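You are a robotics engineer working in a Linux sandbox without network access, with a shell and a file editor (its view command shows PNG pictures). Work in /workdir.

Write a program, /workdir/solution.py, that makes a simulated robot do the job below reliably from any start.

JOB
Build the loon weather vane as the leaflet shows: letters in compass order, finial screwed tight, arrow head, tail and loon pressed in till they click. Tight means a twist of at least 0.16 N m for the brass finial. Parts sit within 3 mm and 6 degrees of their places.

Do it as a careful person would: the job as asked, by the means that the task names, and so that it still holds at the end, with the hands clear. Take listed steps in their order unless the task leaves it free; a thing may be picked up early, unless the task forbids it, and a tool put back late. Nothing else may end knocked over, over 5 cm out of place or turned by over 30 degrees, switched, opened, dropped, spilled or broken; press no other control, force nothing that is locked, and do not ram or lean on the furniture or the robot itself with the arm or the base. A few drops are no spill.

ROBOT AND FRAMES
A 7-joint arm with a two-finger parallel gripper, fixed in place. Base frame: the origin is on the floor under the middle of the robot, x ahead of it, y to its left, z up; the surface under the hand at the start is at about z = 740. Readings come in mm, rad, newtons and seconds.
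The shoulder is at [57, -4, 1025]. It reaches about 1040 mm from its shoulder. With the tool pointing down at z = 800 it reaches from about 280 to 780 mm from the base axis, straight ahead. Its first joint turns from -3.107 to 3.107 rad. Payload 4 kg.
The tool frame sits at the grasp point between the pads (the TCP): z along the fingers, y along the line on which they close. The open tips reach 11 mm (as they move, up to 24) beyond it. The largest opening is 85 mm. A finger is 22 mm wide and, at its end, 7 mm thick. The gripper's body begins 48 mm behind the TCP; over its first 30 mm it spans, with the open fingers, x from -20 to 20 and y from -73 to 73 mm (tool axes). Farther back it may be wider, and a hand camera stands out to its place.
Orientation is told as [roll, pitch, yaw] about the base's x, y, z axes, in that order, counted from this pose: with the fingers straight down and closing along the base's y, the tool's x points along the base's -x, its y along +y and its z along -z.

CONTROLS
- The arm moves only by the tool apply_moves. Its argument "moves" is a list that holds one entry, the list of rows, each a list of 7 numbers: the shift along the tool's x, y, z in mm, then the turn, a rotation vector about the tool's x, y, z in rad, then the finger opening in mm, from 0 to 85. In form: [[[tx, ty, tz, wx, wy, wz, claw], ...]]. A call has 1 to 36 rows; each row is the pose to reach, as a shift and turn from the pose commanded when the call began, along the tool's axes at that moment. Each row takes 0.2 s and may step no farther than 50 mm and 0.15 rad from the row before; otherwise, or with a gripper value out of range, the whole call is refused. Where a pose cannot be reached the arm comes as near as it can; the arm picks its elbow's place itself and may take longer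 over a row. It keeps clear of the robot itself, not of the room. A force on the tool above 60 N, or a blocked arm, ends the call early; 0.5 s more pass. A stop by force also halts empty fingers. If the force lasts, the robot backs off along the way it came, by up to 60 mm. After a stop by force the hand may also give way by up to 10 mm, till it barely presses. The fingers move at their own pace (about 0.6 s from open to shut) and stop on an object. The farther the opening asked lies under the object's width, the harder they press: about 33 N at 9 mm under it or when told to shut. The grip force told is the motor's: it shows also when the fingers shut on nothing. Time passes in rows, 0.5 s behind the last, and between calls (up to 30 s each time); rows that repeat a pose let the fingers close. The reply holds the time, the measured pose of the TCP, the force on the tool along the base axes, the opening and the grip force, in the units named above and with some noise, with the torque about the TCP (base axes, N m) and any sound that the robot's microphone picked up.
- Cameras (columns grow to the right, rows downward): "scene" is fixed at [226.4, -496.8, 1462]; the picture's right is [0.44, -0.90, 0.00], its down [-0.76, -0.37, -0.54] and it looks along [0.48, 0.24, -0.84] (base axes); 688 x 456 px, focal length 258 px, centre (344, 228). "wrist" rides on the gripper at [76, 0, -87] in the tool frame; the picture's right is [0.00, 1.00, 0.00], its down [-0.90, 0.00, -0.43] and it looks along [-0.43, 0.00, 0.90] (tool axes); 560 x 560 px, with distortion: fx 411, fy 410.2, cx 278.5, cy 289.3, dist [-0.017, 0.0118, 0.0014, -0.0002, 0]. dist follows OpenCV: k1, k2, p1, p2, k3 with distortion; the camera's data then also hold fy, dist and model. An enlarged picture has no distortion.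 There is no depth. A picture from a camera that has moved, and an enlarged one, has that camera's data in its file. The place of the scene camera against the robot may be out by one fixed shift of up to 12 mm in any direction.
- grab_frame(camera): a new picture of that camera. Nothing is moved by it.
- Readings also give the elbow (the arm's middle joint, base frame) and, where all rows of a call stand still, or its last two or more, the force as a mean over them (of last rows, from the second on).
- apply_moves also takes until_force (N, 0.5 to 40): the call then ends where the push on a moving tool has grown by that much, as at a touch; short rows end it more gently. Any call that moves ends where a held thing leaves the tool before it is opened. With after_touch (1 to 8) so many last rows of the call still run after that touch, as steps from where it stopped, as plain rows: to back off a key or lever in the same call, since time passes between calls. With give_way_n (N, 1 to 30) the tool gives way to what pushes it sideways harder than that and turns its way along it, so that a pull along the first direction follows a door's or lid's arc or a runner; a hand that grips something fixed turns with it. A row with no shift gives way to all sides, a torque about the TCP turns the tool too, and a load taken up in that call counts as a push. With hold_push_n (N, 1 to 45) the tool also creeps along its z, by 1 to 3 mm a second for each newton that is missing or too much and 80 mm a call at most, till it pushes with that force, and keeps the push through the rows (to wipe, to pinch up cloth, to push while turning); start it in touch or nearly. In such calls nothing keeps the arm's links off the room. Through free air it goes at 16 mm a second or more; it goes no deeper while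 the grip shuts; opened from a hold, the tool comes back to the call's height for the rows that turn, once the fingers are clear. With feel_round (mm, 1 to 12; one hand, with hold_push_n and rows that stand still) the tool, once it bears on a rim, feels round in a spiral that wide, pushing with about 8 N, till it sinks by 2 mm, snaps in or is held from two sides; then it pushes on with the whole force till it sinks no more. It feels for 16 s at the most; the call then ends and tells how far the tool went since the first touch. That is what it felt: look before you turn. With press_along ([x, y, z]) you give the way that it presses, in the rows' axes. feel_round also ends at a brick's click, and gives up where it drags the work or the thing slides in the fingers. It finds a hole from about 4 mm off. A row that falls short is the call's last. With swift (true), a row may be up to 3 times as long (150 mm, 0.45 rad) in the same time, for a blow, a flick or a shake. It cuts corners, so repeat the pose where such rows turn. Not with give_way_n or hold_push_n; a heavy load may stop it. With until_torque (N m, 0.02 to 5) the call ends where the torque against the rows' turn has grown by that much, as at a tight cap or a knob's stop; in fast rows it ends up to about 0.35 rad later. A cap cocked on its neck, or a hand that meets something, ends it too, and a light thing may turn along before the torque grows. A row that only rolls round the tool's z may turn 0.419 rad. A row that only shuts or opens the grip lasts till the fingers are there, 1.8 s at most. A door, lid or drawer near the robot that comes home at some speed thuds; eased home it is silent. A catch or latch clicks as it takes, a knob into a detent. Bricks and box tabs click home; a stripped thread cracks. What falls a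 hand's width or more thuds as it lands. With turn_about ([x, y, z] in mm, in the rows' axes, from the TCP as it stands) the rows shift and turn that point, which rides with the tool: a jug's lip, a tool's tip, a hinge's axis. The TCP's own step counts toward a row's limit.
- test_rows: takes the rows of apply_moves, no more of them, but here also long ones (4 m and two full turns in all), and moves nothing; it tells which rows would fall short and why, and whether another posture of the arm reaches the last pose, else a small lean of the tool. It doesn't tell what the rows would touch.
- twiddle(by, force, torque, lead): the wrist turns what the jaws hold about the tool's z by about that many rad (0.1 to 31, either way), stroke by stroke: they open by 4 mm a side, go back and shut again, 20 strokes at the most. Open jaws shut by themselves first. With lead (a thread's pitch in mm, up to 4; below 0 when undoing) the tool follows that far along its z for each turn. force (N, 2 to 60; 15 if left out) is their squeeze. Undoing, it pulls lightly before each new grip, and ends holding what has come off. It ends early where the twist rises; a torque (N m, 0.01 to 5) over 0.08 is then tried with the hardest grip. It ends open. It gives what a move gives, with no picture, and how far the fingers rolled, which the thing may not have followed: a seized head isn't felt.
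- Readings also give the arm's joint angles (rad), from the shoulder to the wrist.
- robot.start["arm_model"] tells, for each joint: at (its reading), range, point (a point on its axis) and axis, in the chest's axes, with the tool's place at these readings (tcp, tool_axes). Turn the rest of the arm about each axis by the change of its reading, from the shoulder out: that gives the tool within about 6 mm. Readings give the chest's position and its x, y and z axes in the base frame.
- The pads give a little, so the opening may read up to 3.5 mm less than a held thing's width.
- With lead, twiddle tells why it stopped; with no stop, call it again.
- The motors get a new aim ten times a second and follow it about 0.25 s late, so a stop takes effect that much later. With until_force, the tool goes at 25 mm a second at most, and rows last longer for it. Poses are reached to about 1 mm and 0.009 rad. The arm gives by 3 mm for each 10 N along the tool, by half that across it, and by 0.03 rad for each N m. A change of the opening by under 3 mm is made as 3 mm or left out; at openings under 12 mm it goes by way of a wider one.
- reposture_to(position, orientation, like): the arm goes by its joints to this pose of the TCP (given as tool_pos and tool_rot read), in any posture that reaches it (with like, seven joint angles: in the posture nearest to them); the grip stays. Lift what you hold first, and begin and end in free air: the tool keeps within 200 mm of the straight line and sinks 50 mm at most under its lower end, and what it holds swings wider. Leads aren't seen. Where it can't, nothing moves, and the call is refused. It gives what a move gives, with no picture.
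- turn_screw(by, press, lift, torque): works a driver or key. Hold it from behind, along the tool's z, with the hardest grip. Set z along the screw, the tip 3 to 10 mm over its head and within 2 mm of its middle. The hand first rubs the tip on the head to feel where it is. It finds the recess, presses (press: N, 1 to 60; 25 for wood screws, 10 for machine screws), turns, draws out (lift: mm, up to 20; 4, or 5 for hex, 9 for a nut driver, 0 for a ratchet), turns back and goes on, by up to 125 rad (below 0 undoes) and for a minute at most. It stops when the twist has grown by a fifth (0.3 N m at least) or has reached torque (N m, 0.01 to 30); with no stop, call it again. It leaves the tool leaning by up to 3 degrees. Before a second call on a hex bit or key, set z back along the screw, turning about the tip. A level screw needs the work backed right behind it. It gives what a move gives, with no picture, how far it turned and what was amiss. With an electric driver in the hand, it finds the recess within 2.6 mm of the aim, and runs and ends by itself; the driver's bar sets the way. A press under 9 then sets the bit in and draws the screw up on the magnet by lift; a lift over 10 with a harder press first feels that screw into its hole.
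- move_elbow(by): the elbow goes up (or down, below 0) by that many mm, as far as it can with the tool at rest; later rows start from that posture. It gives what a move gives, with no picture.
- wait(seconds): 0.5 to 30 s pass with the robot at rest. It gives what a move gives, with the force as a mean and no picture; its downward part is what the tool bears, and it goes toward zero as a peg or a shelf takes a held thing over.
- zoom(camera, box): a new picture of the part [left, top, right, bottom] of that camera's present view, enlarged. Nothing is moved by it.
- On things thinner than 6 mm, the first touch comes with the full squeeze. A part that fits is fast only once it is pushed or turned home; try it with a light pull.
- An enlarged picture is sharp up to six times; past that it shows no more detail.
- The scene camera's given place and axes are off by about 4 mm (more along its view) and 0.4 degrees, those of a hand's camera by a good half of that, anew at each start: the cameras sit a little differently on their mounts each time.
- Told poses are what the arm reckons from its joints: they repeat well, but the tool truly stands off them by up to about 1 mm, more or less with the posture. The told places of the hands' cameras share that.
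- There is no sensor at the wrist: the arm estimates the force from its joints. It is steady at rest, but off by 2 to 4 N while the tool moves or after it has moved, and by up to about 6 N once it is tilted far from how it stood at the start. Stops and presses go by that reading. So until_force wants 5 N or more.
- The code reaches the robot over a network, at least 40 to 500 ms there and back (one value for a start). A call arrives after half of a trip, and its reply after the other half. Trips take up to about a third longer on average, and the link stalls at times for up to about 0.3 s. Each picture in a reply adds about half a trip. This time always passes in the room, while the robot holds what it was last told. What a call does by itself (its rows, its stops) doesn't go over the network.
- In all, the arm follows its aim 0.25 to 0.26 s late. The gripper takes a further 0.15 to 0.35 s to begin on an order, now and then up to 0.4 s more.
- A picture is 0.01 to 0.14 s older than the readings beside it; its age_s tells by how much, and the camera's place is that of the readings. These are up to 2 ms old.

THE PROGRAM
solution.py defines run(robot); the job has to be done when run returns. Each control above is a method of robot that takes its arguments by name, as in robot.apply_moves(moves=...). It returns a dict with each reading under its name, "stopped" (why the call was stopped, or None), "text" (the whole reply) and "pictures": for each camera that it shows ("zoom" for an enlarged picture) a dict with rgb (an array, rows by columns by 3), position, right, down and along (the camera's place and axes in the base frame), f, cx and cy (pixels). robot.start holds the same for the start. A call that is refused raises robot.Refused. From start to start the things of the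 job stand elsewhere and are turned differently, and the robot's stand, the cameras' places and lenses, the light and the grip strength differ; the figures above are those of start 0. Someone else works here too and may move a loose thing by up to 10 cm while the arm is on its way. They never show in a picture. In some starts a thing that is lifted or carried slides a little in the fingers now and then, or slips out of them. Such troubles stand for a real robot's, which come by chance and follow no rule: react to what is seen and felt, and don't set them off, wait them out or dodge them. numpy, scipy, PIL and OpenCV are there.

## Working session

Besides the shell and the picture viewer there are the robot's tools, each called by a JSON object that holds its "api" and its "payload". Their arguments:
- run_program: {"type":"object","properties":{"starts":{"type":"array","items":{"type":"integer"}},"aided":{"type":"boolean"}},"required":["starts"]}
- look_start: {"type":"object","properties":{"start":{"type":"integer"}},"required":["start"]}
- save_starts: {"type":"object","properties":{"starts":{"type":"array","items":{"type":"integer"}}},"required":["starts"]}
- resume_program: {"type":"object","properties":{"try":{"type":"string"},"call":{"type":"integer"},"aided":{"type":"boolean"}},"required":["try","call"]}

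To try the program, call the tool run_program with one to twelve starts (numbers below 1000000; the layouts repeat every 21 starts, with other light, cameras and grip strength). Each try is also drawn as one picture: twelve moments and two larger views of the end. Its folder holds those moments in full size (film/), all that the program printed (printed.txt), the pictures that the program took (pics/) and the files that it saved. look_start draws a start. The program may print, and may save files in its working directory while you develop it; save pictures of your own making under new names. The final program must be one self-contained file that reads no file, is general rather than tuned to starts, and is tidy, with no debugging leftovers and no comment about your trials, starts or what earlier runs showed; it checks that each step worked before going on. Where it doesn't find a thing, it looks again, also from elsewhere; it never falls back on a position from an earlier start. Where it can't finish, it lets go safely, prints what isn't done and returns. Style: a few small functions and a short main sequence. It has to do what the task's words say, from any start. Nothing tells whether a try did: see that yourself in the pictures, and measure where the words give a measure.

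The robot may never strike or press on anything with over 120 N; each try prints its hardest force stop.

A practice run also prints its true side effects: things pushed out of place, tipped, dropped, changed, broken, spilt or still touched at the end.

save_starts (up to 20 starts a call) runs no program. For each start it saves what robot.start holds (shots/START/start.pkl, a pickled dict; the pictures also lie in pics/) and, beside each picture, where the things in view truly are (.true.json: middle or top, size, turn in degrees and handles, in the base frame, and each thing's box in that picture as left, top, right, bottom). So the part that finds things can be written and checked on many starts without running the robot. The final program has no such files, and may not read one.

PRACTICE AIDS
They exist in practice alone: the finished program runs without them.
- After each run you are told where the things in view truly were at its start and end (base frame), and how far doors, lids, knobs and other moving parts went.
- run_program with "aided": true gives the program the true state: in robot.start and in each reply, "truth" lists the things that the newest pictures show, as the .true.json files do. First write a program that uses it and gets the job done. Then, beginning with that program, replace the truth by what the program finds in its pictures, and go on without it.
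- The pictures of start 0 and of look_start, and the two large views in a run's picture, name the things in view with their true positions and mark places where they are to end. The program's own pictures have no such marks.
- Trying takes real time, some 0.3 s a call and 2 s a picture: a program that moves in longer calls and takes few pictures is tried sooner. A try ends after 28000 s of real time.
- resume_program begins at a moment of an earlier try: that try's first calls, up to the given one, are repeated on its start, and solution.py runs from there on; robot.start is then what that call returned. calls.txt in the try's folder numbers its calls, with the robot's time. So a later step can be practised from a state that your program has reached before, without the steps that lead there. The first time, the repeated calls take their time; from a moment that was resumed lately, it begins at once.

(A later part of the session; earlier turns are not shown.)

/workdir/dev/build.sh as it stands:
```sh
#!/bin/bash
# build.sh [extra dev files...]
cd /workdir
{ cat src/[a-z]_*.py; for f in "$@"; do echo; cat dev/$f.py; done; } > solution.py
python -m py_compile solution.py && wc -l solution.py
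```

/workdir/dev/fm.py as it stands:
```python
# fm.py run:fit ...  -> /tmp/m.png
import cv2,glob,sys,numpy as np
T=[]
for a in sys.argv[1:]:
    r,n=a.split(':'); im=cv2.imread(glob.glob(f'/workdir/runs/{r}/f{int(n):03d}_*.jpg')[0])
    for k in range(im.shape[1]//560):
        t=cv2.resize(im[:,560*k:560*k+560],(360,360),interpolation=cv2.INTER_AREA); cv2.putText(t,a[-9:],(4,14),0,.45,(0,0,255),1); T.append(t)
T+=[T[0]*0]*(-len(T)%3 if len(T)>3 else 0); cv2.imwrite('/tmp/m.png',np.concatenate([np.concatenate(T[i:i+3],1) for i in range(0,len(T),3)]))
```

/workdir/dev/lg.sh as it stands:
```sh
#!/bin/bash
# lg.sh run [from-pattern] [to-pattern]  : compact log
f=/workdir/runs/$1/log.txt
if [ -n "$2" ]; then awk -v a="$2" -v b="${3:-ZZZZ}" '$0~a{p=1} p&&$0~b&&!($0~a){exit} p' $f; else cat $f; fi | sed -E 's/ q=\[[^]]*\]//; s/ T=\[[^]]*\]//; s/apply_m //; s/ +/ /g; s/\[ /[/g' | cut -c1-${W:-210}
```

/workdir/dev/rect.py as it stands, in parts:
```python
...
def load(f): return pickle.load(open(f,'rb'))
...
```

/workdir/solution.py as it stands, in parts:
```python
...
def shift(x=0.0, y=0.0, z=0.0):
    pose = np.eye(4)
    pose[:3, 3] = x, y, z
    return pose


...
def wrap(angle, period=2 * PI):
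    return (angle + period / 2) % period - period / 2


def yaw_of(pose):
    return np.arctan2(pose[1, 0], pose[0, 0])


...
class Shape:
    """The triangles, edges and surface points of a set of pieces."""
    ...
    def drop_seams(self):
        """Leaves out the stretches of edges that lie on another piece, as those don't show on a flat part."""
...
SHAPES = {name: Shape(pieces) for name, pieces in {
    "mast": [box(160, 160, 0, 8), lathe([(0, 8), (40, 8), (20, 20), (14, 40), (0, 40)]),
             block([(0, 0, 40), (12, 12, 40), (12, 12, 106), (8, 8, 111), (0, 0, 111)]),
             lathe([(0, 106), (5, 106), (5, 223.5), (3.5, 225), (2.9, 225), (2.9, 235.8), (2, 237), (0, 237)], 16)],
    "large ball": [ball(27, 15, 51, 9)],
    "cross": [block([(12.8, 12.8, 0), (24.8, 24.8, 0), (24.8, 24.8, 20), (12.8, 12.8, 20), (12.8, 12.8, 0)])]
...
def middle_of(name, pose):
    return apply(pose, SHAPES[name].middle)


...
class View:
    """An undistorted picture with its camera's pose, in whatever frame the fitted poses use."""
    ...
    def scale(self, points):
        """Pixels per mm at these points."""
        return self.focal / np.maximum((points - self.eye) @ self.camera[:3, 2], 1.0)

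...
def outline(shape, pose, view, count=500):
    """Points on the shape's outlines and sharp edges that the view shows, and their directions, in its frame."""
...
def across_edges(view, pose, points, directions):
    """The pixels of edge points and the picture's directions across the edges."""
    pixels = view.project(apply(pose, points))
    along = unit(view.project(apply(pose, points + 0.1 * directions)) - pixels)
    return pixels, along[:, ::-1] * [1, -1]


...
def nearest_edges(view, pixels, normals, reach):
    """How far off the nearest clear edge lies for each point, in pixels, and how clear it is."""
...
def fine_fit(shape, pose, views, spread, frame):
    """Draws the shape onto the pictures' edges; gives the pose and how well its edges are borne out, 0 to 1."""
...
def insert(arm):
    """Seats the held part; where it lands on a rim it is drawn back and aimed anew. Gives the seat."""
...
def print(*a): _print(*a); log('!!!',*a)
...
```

```bash
cd /workdir; W=200 dev/lg.sh 025_start6 "===== E" "===== N" | grep -v "wait"; python dev/fm.py $(grep -A42 -m1 "===== E" runs/025_start6/log.txt | grep -oE "fit[0-9]+" | sed 's/fit/025_start6:/')
```

```text
===== E cpu=153
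PICK E cost=0.37 at=[0. 0. 34.97] w=8 lean=0
#178 t=336 n=2 p=[579.6 -261.1 920.8] F=[1.6 -1.2 -1.1] g=21.6/0.1 
#179 t=341 n=21 p=[712.6 3.2 874.7] F=[1.3 -0.8 -0.5] g=21.6/0.1 
 fit085 E q=0.67 d=[-0.32 0.03 0. ] w=[0. -0. 0.06] at=[712.07 3.33 780.5 ] yaw=-125.2 true=[712.0, 3.0, 780.0] -125.0 0
#181 t=343 n=4 p=[711.6 3. 833.8] F=[1.4 0.2 -0.9] g=21.6/0.0 
 fit086 E q=0.70 d=[0.29 0.34 -0. ] w=[-0. 0. -0.07] at=[712.36 3.67 780.5 ] yaw=-125.2 true=[712.0, 3.0, 780.0] -125.0 0
#183 t=346 n=10 {'until_force': 10} p=[712.8 3. 799.1] F=[1.6 -1. 0.6] g=21.6/0.1 
#184 t=347 n=4 p=[712.5 4. 799.2] F=[1.2 -1.5 0.2] g=21.6/0.1 
#185 t=349 n=2 p=[712.4 3.9 799.1] F=[1.2 -1.4 0.2] g=8.1/40.3 
 fit087 E q=0.67 d=[-0.05 -0.08 0.63] w=[-0.01 -0.6 -0. ] at=[712.41 3.78 779.87] yaw=-125.2 true=[712.0, 3.0, 781.0] -125.0 0
 fit088 E q=0.85 d=[-4.22 0.01 7.1 ] w=[0. 0.66 0. ] at=[714.66 7.12 773.4 ] yaw=-125.2 true=[712.0, 3.0, 781.0] -125.0 0
 SLID d=[-4.21 0.01 7.11] w=[0. 0.66 0. ] belief=[-3.88 0.01 25.7 ]
#187 t=351 n=6 p=[712.8 4.2 833.5] F=[1.8 -0.5 -1.3] g=8.1/40.8 
 * in hand E [0.66 0.54 18.5 ] tilt=0 yaw=-125.0 belief=[-3.88 0.01 25.7 ]
#188 t=357 n=24 p=[589.5 -406.2 945.6] F=[1. -0.4 -0.9] g=8.1/40.8 
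#190 t=359 n=4 p=[589.7 -407.1 922.5] F=[0.9 0. -1.4] g=8.1/41.1 
 * in hand E [0.7 0.52 18.49] tilt=1 yaw=-132.0 belief=[-3.88 0.01 25.7 ]
 fit089 E q=0.93 d=[0. -0. 0.06] w=[-0. -0.01 0. ] at=[592.49 -403.8 896.81] yaw=-131.6 true=[589.0, -407.0, 904.0] -132.0 1
#192 t=361 n=4 p=[604.5 -420.4 923. ] F=[1.1 -0.4 -0.8] g=8.1/40.4 
 * in hand E [0.36 0.6 19. ] tilt=1 yaw=-132.0 belief=[-3.88 0.01 25.7 ]
#194 t=363 n=6 p=[559.6 -379.9 922.2] F=[2.1 -0.3 -0.5] g=8.1/41.1 
 * in hand E [0.78 0.31 18.19] tilt=1 yaw=-132.0 belief=[-3.88 0.01 25.7 ]
#196 t=365 n=5 p=[589.9 -407.7 922.4] F=[1.8 0. -0.5] g=8.1/40.1 
 * in hand E [1.13 0.4 18.39] tilt=1 yaw=-132.0 belief=[-3.88 0.01 25.7 ]
 fit090 cross q=0.58 d=[-1.3 0.22 0.01] w=[0.19 -3.06 -0.61] at=[658.14 -329.85 840.79] yaw=-132.4 true=[657.0, -330.0, 842.0] 138.0 5
 fit091 E q=0.93 d=[0. -0.01 0.07] w=[-0. -0.03 0. ] at=[592.69 -404.39 896.7 ] yaw=-131.6 true=[589.0, -408.0, 904.0] -132.0 1
#198 t=368 n=4 p=[589.1 -404.8 915.4] F=[2. -0.3 -0.6] g=8.1/41.4 
 * in hand E [0.53 -0.14 18.39] tilt=1 yaw=-133.0 belief=[-3.88 0.01 25.7 ]
#199 t=369 n=4 p=[589.9 -404.6 914.7] F=[2.1 -0.1 -0.2] g=8.1/40.9 
#200 t=372 n=13 {'until_force': 8} p=[590.2 -405.6 891.3] F=[1.4 -0.2 5. ] g=8.1/40.4 
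 * moved cross [657.0, -330.0, 842.0] 139.0 4 -> [656.0, -331.0, 842.0] 138.0 6
 * moved S [583.0, -263.0, 862.0] -42.0 5 -> [581.0, -267.0, 865.0] -42.0 6
 * moved W [722.0, -255.0, 862.0] -132.0 5 -> [719.0, -259.0, 877.0] -131.0 6
 fit092 E q=0.95 d=[-0. -0. 0.09] w=[-0. 0.09 0. ] at=[593.13 -402.55 865.55] yaw=-132.1 true=[590.0, -406.0, 873.0] -132.0 1
 GAP -1.6
#202 t=376 n=2 p=[590.1 -405.6 894. ] F=[1.9 -0.7 -1.1] g=16.8/0.1 
 * moved cross [656.0, -331.0, 842.0] 138.0 6 -> [657.0, -331.0, 841.0] 138.0 0
 * moved E [590.0, -406.0, 873.0] -132.0 1 -> [596.0, -397.0, 876.0] -132.0 17
 * moved S [581.0, -267.0, 865.0] -42.0 6 -> [583.0, -265.0, 866.0] -42.0 0
 * moved W [719.0, -259.0, 877.0] -131.0 6 -> [722.0, -257.0, 867.0] -132.0 0
#203 t=378 n=6 p=[589.3 -405.5 926. ] F=[2.2 -0.5 0. ] g=16.8/0.0 
 fit093 E q=0.66 d=[-3.07 -0.44 -0.09] w=[1.37 -4.08 0.66] at=[596.69 -396.8 879.1 ] yaw=-131.8 true=[596.0, -397.0, 876.0] -132.0 17
```

```bash
cd /workdir; W=200 dev/lg.sh 025_start1 "===== E" "===== N" | grep -v "wait" | sed -n 1,75p | cut -c1-180
```

```text
===== E cpu=192
PICK E cost=0.54 at=[1.24 -0. 37.43] w=8 lean=7
#199 t=381 n=2 p=[580.5 325.8 919.4] F=[-0.7 -1.1 -0.5] g=22.0/0.1 
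#200 t=385 n=13 p=[462.1 537.8 875.2] F=[0. -0.7 0. ] g=22.0/0.1 
 fit081 E q=0.91 d=[-0.54 -0.89 -0. ] w=[-0. -0. -0.05] at=[462.39 548.41 780.5 ] yaw=-93.0 true=[463.0, 549.0, 780.0] -93.0 0
#202 t=386 n=4 p=[461.8 542.7 836. ] F=[-0.5 -1.7 0.7] g=22.0/0.1 
 fit082 E q=0.85 d=[0.1 0.38 0. ] w=[0. -0. 0.24] at=[462.49 548.79 780.5 ] yaw=-92.8 true=[463.0, 549.0, 780.0] -93.0 0
#204 t=390 n=10 {'until_force': 10} p=[462.4 548.1 801.2] F=[-0.2 -1.7 0.4] g=22.0/0.1 
#205 t=391 n=2 p=[462.4 548.1 801.1] F=[-0.2 -1.6 0.5] g=8.1/35.9 
 fit083 E q=0.66 d=[-0.02 -0.04 0.58] w=[-0.01 0.68 0. ] at=[462.36 548.87 779.91] yaw=-92.9 true=[463.0, 549.0, 780.0] -93.0 0
 fit084 E q=0.75 d=[-4.19 0.1 5.58] w=[0.01 2.93 -0.01] at=[462.29 545.05 774.88] yaw=-92.9 true=[463.0, 549.0, 780.0] -93.0 0
#207 t=394 n=6 p=[462. 547.7 836.4] F=[-1.9 -2.3 -1.4] g=8.1/36.1 
 * in hand E [-1.42 -0.02 20.39] tilt=0 yaw=-93.0 belief=[-2.05 -0. 20.51]
#208 t=398 n=18 p=[503.1 210.3 938.1] F=[-1.1 -2.1 -0.7] g=8.1/35.7 
#209 t=400 move_el n=0 {'by': 200} p=[503.2 210.4 938.3] F=[0.1 -2. -1.6] g=8.1/36.1 {'out of reach, approached as far as the arm can': 'row 1'}
 fit085 E q=0.90 d=[-0.02 -0.06 -0.49] w=[-0.01 -1.47 0.01] at=[503.57 210.56 918.12] yaw=-168.7 true=[504.0, 210.0, 918.0] -169.0 0
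 SLID d=[0.05 -0.06 -0.49] w=[-0.01 -1.47 0.01] belief=[-2.22 -0.06 19.97]
#212 t=403 n=4 p=[503.3 210.2 918.5] F=[0.1 -1.2 0.9] g=8.1/35.7 
 * in hand E [-1.64 0.51 20.5 ] tilt=2 yaw=-169.0 belief=[-2.22 -0.06 19.97]
 fit086 E q=0.89 d=[-0.01 -0.02 -0.07] w=[-0. -1.33 0. ] at=[504.04 210.41 898.52] yaw=-168.7 true=[505.0, 210.0, 898.0] -169.0 2
#214 t=405 n=5 p=[495.2 249.1 918.4] F=[-0.3 -0.9 0.6] g=8.1/35.7 
 * in hand E [-1.51 0.43 20.42] tilt=2 yaw=-169.0 belief=[-2.22 -0.06 19.97]
#216 t=408 n=7 p=[511. 171.2 918.3] F=[-0.1 -1.1 -1.2] g=8.1/35.8 
 * in hand E [-2.28 0.37 20.19] tilt=2 yaw=-169.0 belief=[-2.22 -0.06 19.97]
#218 t=409 n=5 p=[502.6 210.2 918.7] F=[0. -1.7 0.5] g=8.1/35.8 
 * in hand E [-1.96 0.45 20.65] tilt=2 yaw=-169.0 belief=[-2.22 -0.06 19.97]
 fit087 cross q=0.65 d=[0.11 0.03 0.02] w=[0.34 -3. -0.51] at=[600.21 229.23 841.5 ] yaw=-79.2 true=[600.0, 230.0, 842.0] 11.0 4
 fit088 E q=0.89 d=[-0. 0.02 0.22] w=[-0.01 0.58 0.01] at=[503.63 210.42 898.4 ] yaw=-168.7 true=[504.0, 210.0, 898.0] -169.0 2
#220 t=412 n=4 p=[504.5 210.6 910.6] F=[-1.7 -1.4 1.3] g=8.1/35.7 
 * in hand E [-1.73 -0.15 20.59] tilt=2 yaw=-169.0 belief=[-2.22 -0.06 19.97]
#221 t=413 n=4 p=[503.7 211. 909.5] F=[-1.8 -1.4 1.3] g=8.1/35.3 
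#222 t=415 n=4 p=[503.7 211. 909.6] F=[-1.8 -1.4 1.3] g=8.1/35.4 
#223 t=417 n=13 {'until_force': 8} p=[502.9 210.3 894.1] F=[-1.8 -1.1 0.1] g=8.1/35.4 stopped in row 8: the force on the tool changed by as much as was asked; the commanded pose no
 fit089 E q=0.90 d=[-0.01 -0.02 0.03] w=[-0.01 -0.99 0.01] at=[503.4 211.48 873.92] yaw=-169.2 true=[504.0, 211.0, 873.0] -169.0 1
 GAP 5.9
#226 t=421 n=8 {'until_force': 20} p=[503.5 210.9 906.7] F=[-0.5 -1.2 -0.6] g=8.1/35.8 stopped in row 7: the force on the tool changed by as much as was asked; the commanded pose n
 * moved mast [600.0, 229.0, 858.0] -78.0 0 -> [594.0, 228.0, 858.0] -79.0 0
 * moved large ball [600.0, 229.0, 805.0] 99.0 0 -> [594.0, 227.0, 805.0] 99.0 0
 * moved cross [600.0, 230.0, 842.0] 12.0 4 -> [594.0, 229.0, 842.0] 11.0 4
 * in hand E [-1.47 0.26 20.7 ] tilt=4 yaw=-169.0 belief=[-2.22 -0.06 19.97]
 * moved S [582.0, 328.0, 862.0] -78.0 4 -> [576.0, 326.0, 862.0] -79.0 4
 * moved W [697.0, 251.0, 864.0] -169.0 4 -> [691.0, 250.0, 864.0] -169.0 4
#228 t=424 n=4 p=[504. 210.7 938.6] F=[-0.7 -1.2 -0.7] g=8.1/35.7 
 * moved W [691.0, 250.0, 864.0] -169.0 4 -> [692.0, 250.0, 862.0] -169.0 5
 fit090 E q=0.89 d=[-0.03 -0.05 2.16] w=[0. -0.55 -0. ] at=[504.8 210.89 916.38] yaw=-169.3 true=[505.0, 211.0, 918.0] -169.0 3
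 SLID d=[-0.37 -0.05 2.13] w=[0. -0.55 -0. ] belief=[-2.67 -0.11 22.08]
#230 t=426 n=4 p=[503.7 210.3 920.3] F=[0. -0.8 0.4] g=8.1/35.6 
 * in hand E [-1.29 -0.14 21.4 ] tilt=2 yaw=-169.0 belief=[-2.67 -0.11 22.08]
 fit091 E q=0.90 d=[-0.01 -0.01 -0.25] w=[0. -2.27 -0.01] at=[504.37 210.67 898.39] yaw=-168.8 true=[506.0, 211.0, 899.0] -169.0 2
#232 t=428 n=5 p=[495.2 249.6 940.1] F=[-2.2 -0.6 -1.8] g=8.1/35.5 
 * in hand E [-1.8 0.06 21.1 ] tilt=2 yaw=-169.0 belief=[-2.67 -0.11 22.08]
#234 t=431 n=7 p=[511.7 171.4 920.6] F=[-0.4 -1.1 -0.6] g=8.1/35.9 
 * in hand E [-1.19 -0.04 20.7 ] tilt=2 yaw=-169.0 belief=[-2.67 -0.11 22.08]
#236 t=433 n=5 p=[503.9 210.5 920.2] F=[-0.3 -1.8 -1.2] g=8.1/35.9 
 * in hand E [-1.5 0.02 21.26] tilt=2 yaw=-169.0 belief=[-2.67 -0.11 22.08]
 fit092 cross q=0.57 d=[2.93 0.15 0.09] w=[0.35 -3.64 -0.25] at=[597.47 228.58 841.57] yaw=-79.4 true=[595.0, 229.0, 842.0] 11.0 5
 fit093 E q=0.91 d=[-0.03 -0.01 0.32] w=[0. 1.48 -0. ] at=[505.22 211. 897.66] yaw=-168.9 true=[506.0, 211.0, 899.0] -169.0 2
#238 t=435 n=4 p=[501.2 210.6 911.8] F=[-2.2 -1.9 -0.3] g=8.1/35.9 
 * in hand E [-1.62 -0.1 20.82] tilt=3 yaw=-169.0 belief=[-2.67 -0.11 22.08]
#239 t=438 n=13 {'until_force': 8} p=[500.6 210.7 897.2] F=[-0.7 -2. 2.9] g=8.1/35.9 stopped in row 9: the force on the tool changed by as much as was asked; the commanded pose now
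 * moved S [576.0, 326.0, 862.0] -79.0 4 -> [573.0, 325.0, 865.0] -79.0 4
 * moved W [692.0, 250.0, 862.0] -169.0 5 -> [688.0, 248.0, 874.0] -169.0 4
 fit094 E q=0.90 d=[-0.01 -0.02 0.31] w=[0. 1.64 -0.01] at=[501.89 211.02 874.65] yaw=-169.4 true=[502.0, 211.0, 876.0] -169.0 3
 GAP 7.0
#242 t=442 n=8 {'until_force': 20} p=[500.6 210.4 919.3] F=[0.4 -2. -3.2] g=8.1/35.4 
 * moved cross [594.0, 229.0, 842.0] 11.0 4 -> [595.0, 228.0, 841.0] 11.0 1
 * in hand E [-2.05 -0.38 21.25] tilt=3 yaw=-169.0 belief=[-2.67 -0.11 22.08]
 * moved S [573.0, 325.0, 865.0] -79.0 4 -> [576.0, 325.0, 865.0] -79.0 1
 * moved W [688.0, 248.0, 874.0] -169.0 4 -> [691.0, 248.0, 866.0] -169.0 1
#243 t=443 n=4 p=[501. 210.4 940. ] F=[0.9 -2.2 -1.8] g=8.1/35.7 
 fit095 E q=0.89 d=[-0.02 -0.03 0.09] w=[0. 0.13 -0.01] at=[502.09 210.74 917.7 ] yaw=-169.4 true=[503.0, 211.0, 919.0] -169.0 3
#245 t=445 n=4 p=[501. 210.9 920.5] F=[-0.9 -1. -0.5] g=8.1/35.5 
 * in hand E [-1.53 0.27 20.54] tilt=3 yaw=-169.0 belief=[-2.67 -0.11 22.08]
 fit096 E q=0.90 d=[-0.03 -0.02 0.26] w=[0. 1.09 -0.01] at=[502.25 211.26 898.01] yaw=-169.4 true=[503.0, 211.0, 900.0] -169.0 3
#247 t=448 n=5 p=[493.3 250.5 940.7] F=[-0.1 -2. -1.2] g=8.1/36.0 
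```

```bash
cd /workdir; export OMP_NUM_THREADS=1 OPENBLAS_NUM_THREADS=1; dev/build.sh; cat > dev/y8.py <<'EOF'
import sys,pickle,glob; sys.path.insert(0,'/workdir')
import numpy as np, cv2
import solution as B
ims=[]
for a in sys.argv[1:]:
    r,k=a.split(':'); f=glob.glob(f'/workdir/runs/{r}/f{int(k):03d}_*.pkl')[0]
    d=pickle.load(open(f,'rb')); n=d['name']
    v=d['views'][0]; V=B.View(cv2.imdecode(v[0],1),*v[1:4]); V.screens,V.focus,V.depth=v[4].astype(float),v[5],v[6]
    P=d['result']; im=cv2.resize(V.rgb,None,fx=2,fy=2,interpolation=cv2.INTER_CUBIC); p,dd=B.outline(B.SHAPES[n],P,V,300)
    px,nm=B.across_edges(V,P,p,dd); w=max(.35*V.scale(P[:3,3]),1.5); o,c=B.nearest_edges(V,px,nm,w); s=np.minimum(c/.6,1)*np.exp(-(o/w)**2)
    for u,k in zip(px,s): cv2.circle(im,tuple(np.round(2*u+.5).astype(int)),2,(int(255*(1-k)),int(255*k),0),-1)
    c=(2*px.mean(0)).astype(int); x=np.clip(c[0]-180,0,1120-360); y=np.clip(c[1]-400,0,320); ims.append(im[y:y+800,x:x+360]); print(a,V.scale(P[:3,3]))
cv2.imwrite('/tmp/m.png',np.concatenate(ims,1)[...,::-1])
EOF
python dev/y8.py 025_start6:87 025_start6:88 025_start1:83
```

```text
1832 solution.py
025_start6:87 5.219613843247264
025_start6:88 4.964349879743006
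025_start1:83 5.212456979100869
```

View /tmp/m.png

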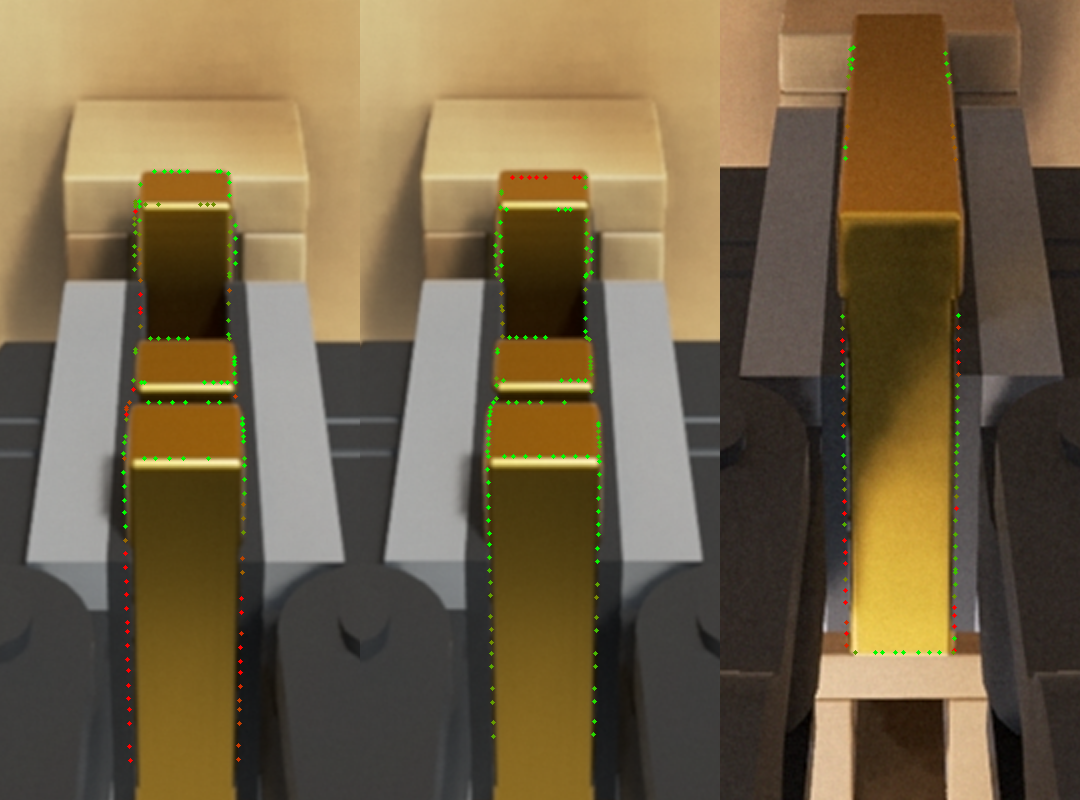

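```bash
cd /workdir; export OMP_NUM_THREADS=1 OPENBLAS_NUM_THREADS=1; cat > dev/y9.py <<'EOF'
import sys,pickle,glob; sys.path.insert(0,'/workdir')
import numpy as np, cv2, collections
import solution as B
def thin(n,dt):
    P=[p.copy() for p in B.SHAPES[n].pieces]
    for p in P[2:]: p[...,1]-=np.sign(p[...,1])*dt/2
    s=B.Shape(P); s.drop_seams(); return s
DT=(0,.3,.6,.9)
M={n:[thin(n,dt) for dt in DT] for n in B.STANDS}
R=collections.defaultdict(list)
for f in sorted(glob.glob('/workdir/runs/02[45]_*/f[0-9]*.pkl')):
    if f[:-4].split('_')[-1] not in B.STANDS: continue
    d=pickle.load(open(f,'rb')); n=d['name']
    if d['edges'] is not None or not d['truth']: continue
    hold=d['spread'][1]==.3; P=d['pose'] if hold else d['result']
    if np.linalg.norm(B.middle_of(n,P)-d['truth']['centre'])>2.: continue
    if abs(B.wrap(np.degrees(B.yaw_of(P))-d['truth']['yaw'],180 if n in 'NSW' else 360))>10 or d['truth']['tilt']>10: continue
    v=d['views'][0]; V=B.View(cv2.imdecode(v[0],1),*v[1:4]); V.screens,V.focus,V.depth=v[4].astype(float),v[5],v[6]
    fr=B.shift(*B.middle_of(n,P)); sp=np.array([.3,.3,.3,.005,.005,.005])
    R[n,hold].append([B.fine_fit(s,P,[V],sp,fr)[1] for s in M[n]])
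for k,r in sorted(R.items()):
    r=np.array(r); print(k,len(r),'mean',r.mean(0).round(2),'p10',np.percentile(r,10,axis=0).round(2))
EOF
python dev/y9.py
```

```text
('E', False) 54 mean [0.73 0.77 0.75 0.71] p10 [0.66 0.67 0.67 0.63]
('E', True) 18 mean [0.62 0.73 0.78 0.78] p10 [0.56 0.65 0.71 0.69]
('N', False) 73 mean [0.77 0.75 0.71 0.65] p10 [0.57 0.58 0.59 0.58]
('N', True) 17 mean [0.76 0.8  0.78 0.66] p10 [0.73 0.77 0.75 0.63]
('S', False) 68 mean [0.69 0.71 0.7  0.68] p10 [0.5  0.5  0.49 0.48]
('S', True) 19 mean [0.66 0.74 0.75 0.73] p10 [0.6  0.64 0.66 0.66]
('W', False) 68 mean [0.7  0.7  0.7  0.69] p10 [0.62 0.62 0.62 0.61]
('W', True) 16 mean [0.72 0.75 0.8  0.77] p10 [0.66 0.7  0.74 0.71]
('head', False) 45 mean [0.76 0.73 0.71 0.68] p10 [0.61 0.58 0.54 0.47]
('head', True) 17 mean [0.73 0.74 0.77 0.79] p10 [0.71 0.71 0.75 0.75]
('loon', False) 42 mean [0.7  0.71 0.65 0.57] p10 [0.52 0.54 0.56 0.49]
('loon', True) 14 mean [0.76 0.76 0.69 0.6 ] p10 [0.7  0.73 0.65 0.56]
('tail', False) 57 mean [0.78 0.77 0.71 0.6 ] p10 [0.65 0.64 0.6  0.53]
('tail', True) 21 mean [0.78 0.76 0.69 0.61] p10 [0.74 0.71 0.64 0.55]
```

```bash
cd /workdir; grep -nE "cross q=|GAP|^=====|mast q=" runs/025_start1/log.txt | sed -n '12,42p' | sed -E 's/ +/ /g' | cut -c1-170; python dev/fm.py $(grep -E "cross q=" runs/025_start1/log.txt | tail -3 | grep -oE "fit[0-9]+" | sed 's/fit/025_start1:/')
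```

```text
142: fit052 cross q=0.81 d=[-0.19 0.08 0. ] w=[0. 0. 0.02] at=[711.41 594.3 750. ] yaw=-112.8 true=[712.0, 594.0, 750.0] -23.0 0
145: fit053 cross q=0.76 d=[ 0.01 -0.01 -0.52] w=[-0. -0.11 -0.02] at=[711.78 594.14 750.43] yaw=-112.8 true=[712.0, 594.0, 750.0] -23.0 0
146: fit054 cross q=0.77 d=[ 0.13 -0.01 0.73] w=[-0. 0.66 -0.03] at=[711.85 594.33 749.86] yaw=-112.8 true=[712.0, 594.0, 750.0] -23.0 0
150: fit055 cross q=0.84 d=[ 0.04 -0.01 0.01] w=[-0. -0.09 -0.01] at=[ 600.63 230.1 1019.67] yaw=-78.9 true=[600.0, 230.0, 1020.0] 11.0 0
153: fit056 cross q=0.82 d=[ 0.03 -0.02 0.02] w=[ 0. -0.08 0.01] at=[599.49 229.73 998.84] yaw=-78.4 true=[599.0, 230.0, 999.0] 12.0 0
160: fit057 mast q=0.80 d=[ 0.04 -0.17 0.43] w=[ 0. -0. -0.] at=[600.32 229.28 858.98] yaw=11.2 true=[600.0, 229.0, 858.0] -78.0 0
161: fit058 cross q=0.82 d=[-0. -0.01 0.05] w=[0.01 0.04 0.03] at=[599.41 229.62 998.99] yaw=-78.3 true=[599.0, 230.0, 999.0] 12.0 1
167: fit059 cross q=0.81 d=[-0.01 -0.02 -0.07] w=[0.01 0.06 0.03] at=[600.69 229.45 840.74] yaw=-78.6 true=[601.0, 230.0, 841.0] 11.0 1
168: GAP -0.9
171: fit060 cross q=0.73 d=[ 0.25 0.35 -0.73] w=[0.25 0.15 0.29] at=[600.57 229.63 840.75] yaw=-78.5 true=[601.0, 230.0, 841.0] 11.0 0
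172:===== W cpu=181
196: fit067 cross q=0.77 d=[0.18 0.37 0.07] w=[0.04 0.29 0.03] at=[600.42 229.67 841.54] yaw=-78.5 true=[601.0, 230.0, 841.0] 11.0 0
203: GAP -6.7
208:===== S cpu=186
232: fit077 cross q=0.60 d=[0.52 0.21 0. ] w=[ 0.34 -0.3 -0.23] at=[600.01 229.75 841.48] yaw=-78.7 true=[600.0, 230.0, 842.0] 12.0 3
239: GAP -6.2
244:===== E cpu=192
271: fit087 cross q=0.65 d=[0.11 0.03 0.02] w=[ 0.34 -3. -0.51] at=[600.21 229.23 841.5 ] yaw=-79.2 true=[600.0, 230.0, 842.0] 11.0 4
280: GAP 5.9
302: fit092 cross q=0.57 d=[2.93 0.15 0.09] w=[ 0.35 -3.64 -0.25] at=[597.47 228.58 841.57] yaw=-79.4 true=[595.0, 229.0, 842.0] 11.0 5
311: GAP 7.0
328: fit097 cross q=0.68 d=[ 2.45 -0.07 -0.07] w=[ 0.32 -0.2 0.35] at=[597.89 228.9 841.4 ] yaw=-79.1 true=[595.0, 228.0, 841.0] 11.0 1
338: GAP -4.2
344:===== N cpu=200
373: fit107 cross q=0.51 d=[-0.24 -0.21 0.01] w=[ 0.07 0.02 -3.08] at=[600.08 229.47 841.49] yaw=-82.2 true=[595.0, 228.0, 841.0] 11.0 0
382: GAP -5.1
390:===== small ball cpu=206
416: fit116 mast q=0.82 d=[-5.87 -1.04 -0.25] w=[0. 0. 0.] at=[594.45 228.24 858.72] yaw=11.2 true=[594.0, 228.0, 858.0] -79.0 0
426: GAP 0.3
430:===== sleeve cpu=217
452: fit124 mast q=0.86 d=[-0.15 0.02 0.62] w=[ 0. -0. 0.] at=[594.29 228.26 859.34] yaw=11.2 true=[594.0, 228.0, 858.0] -79.0 0
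```

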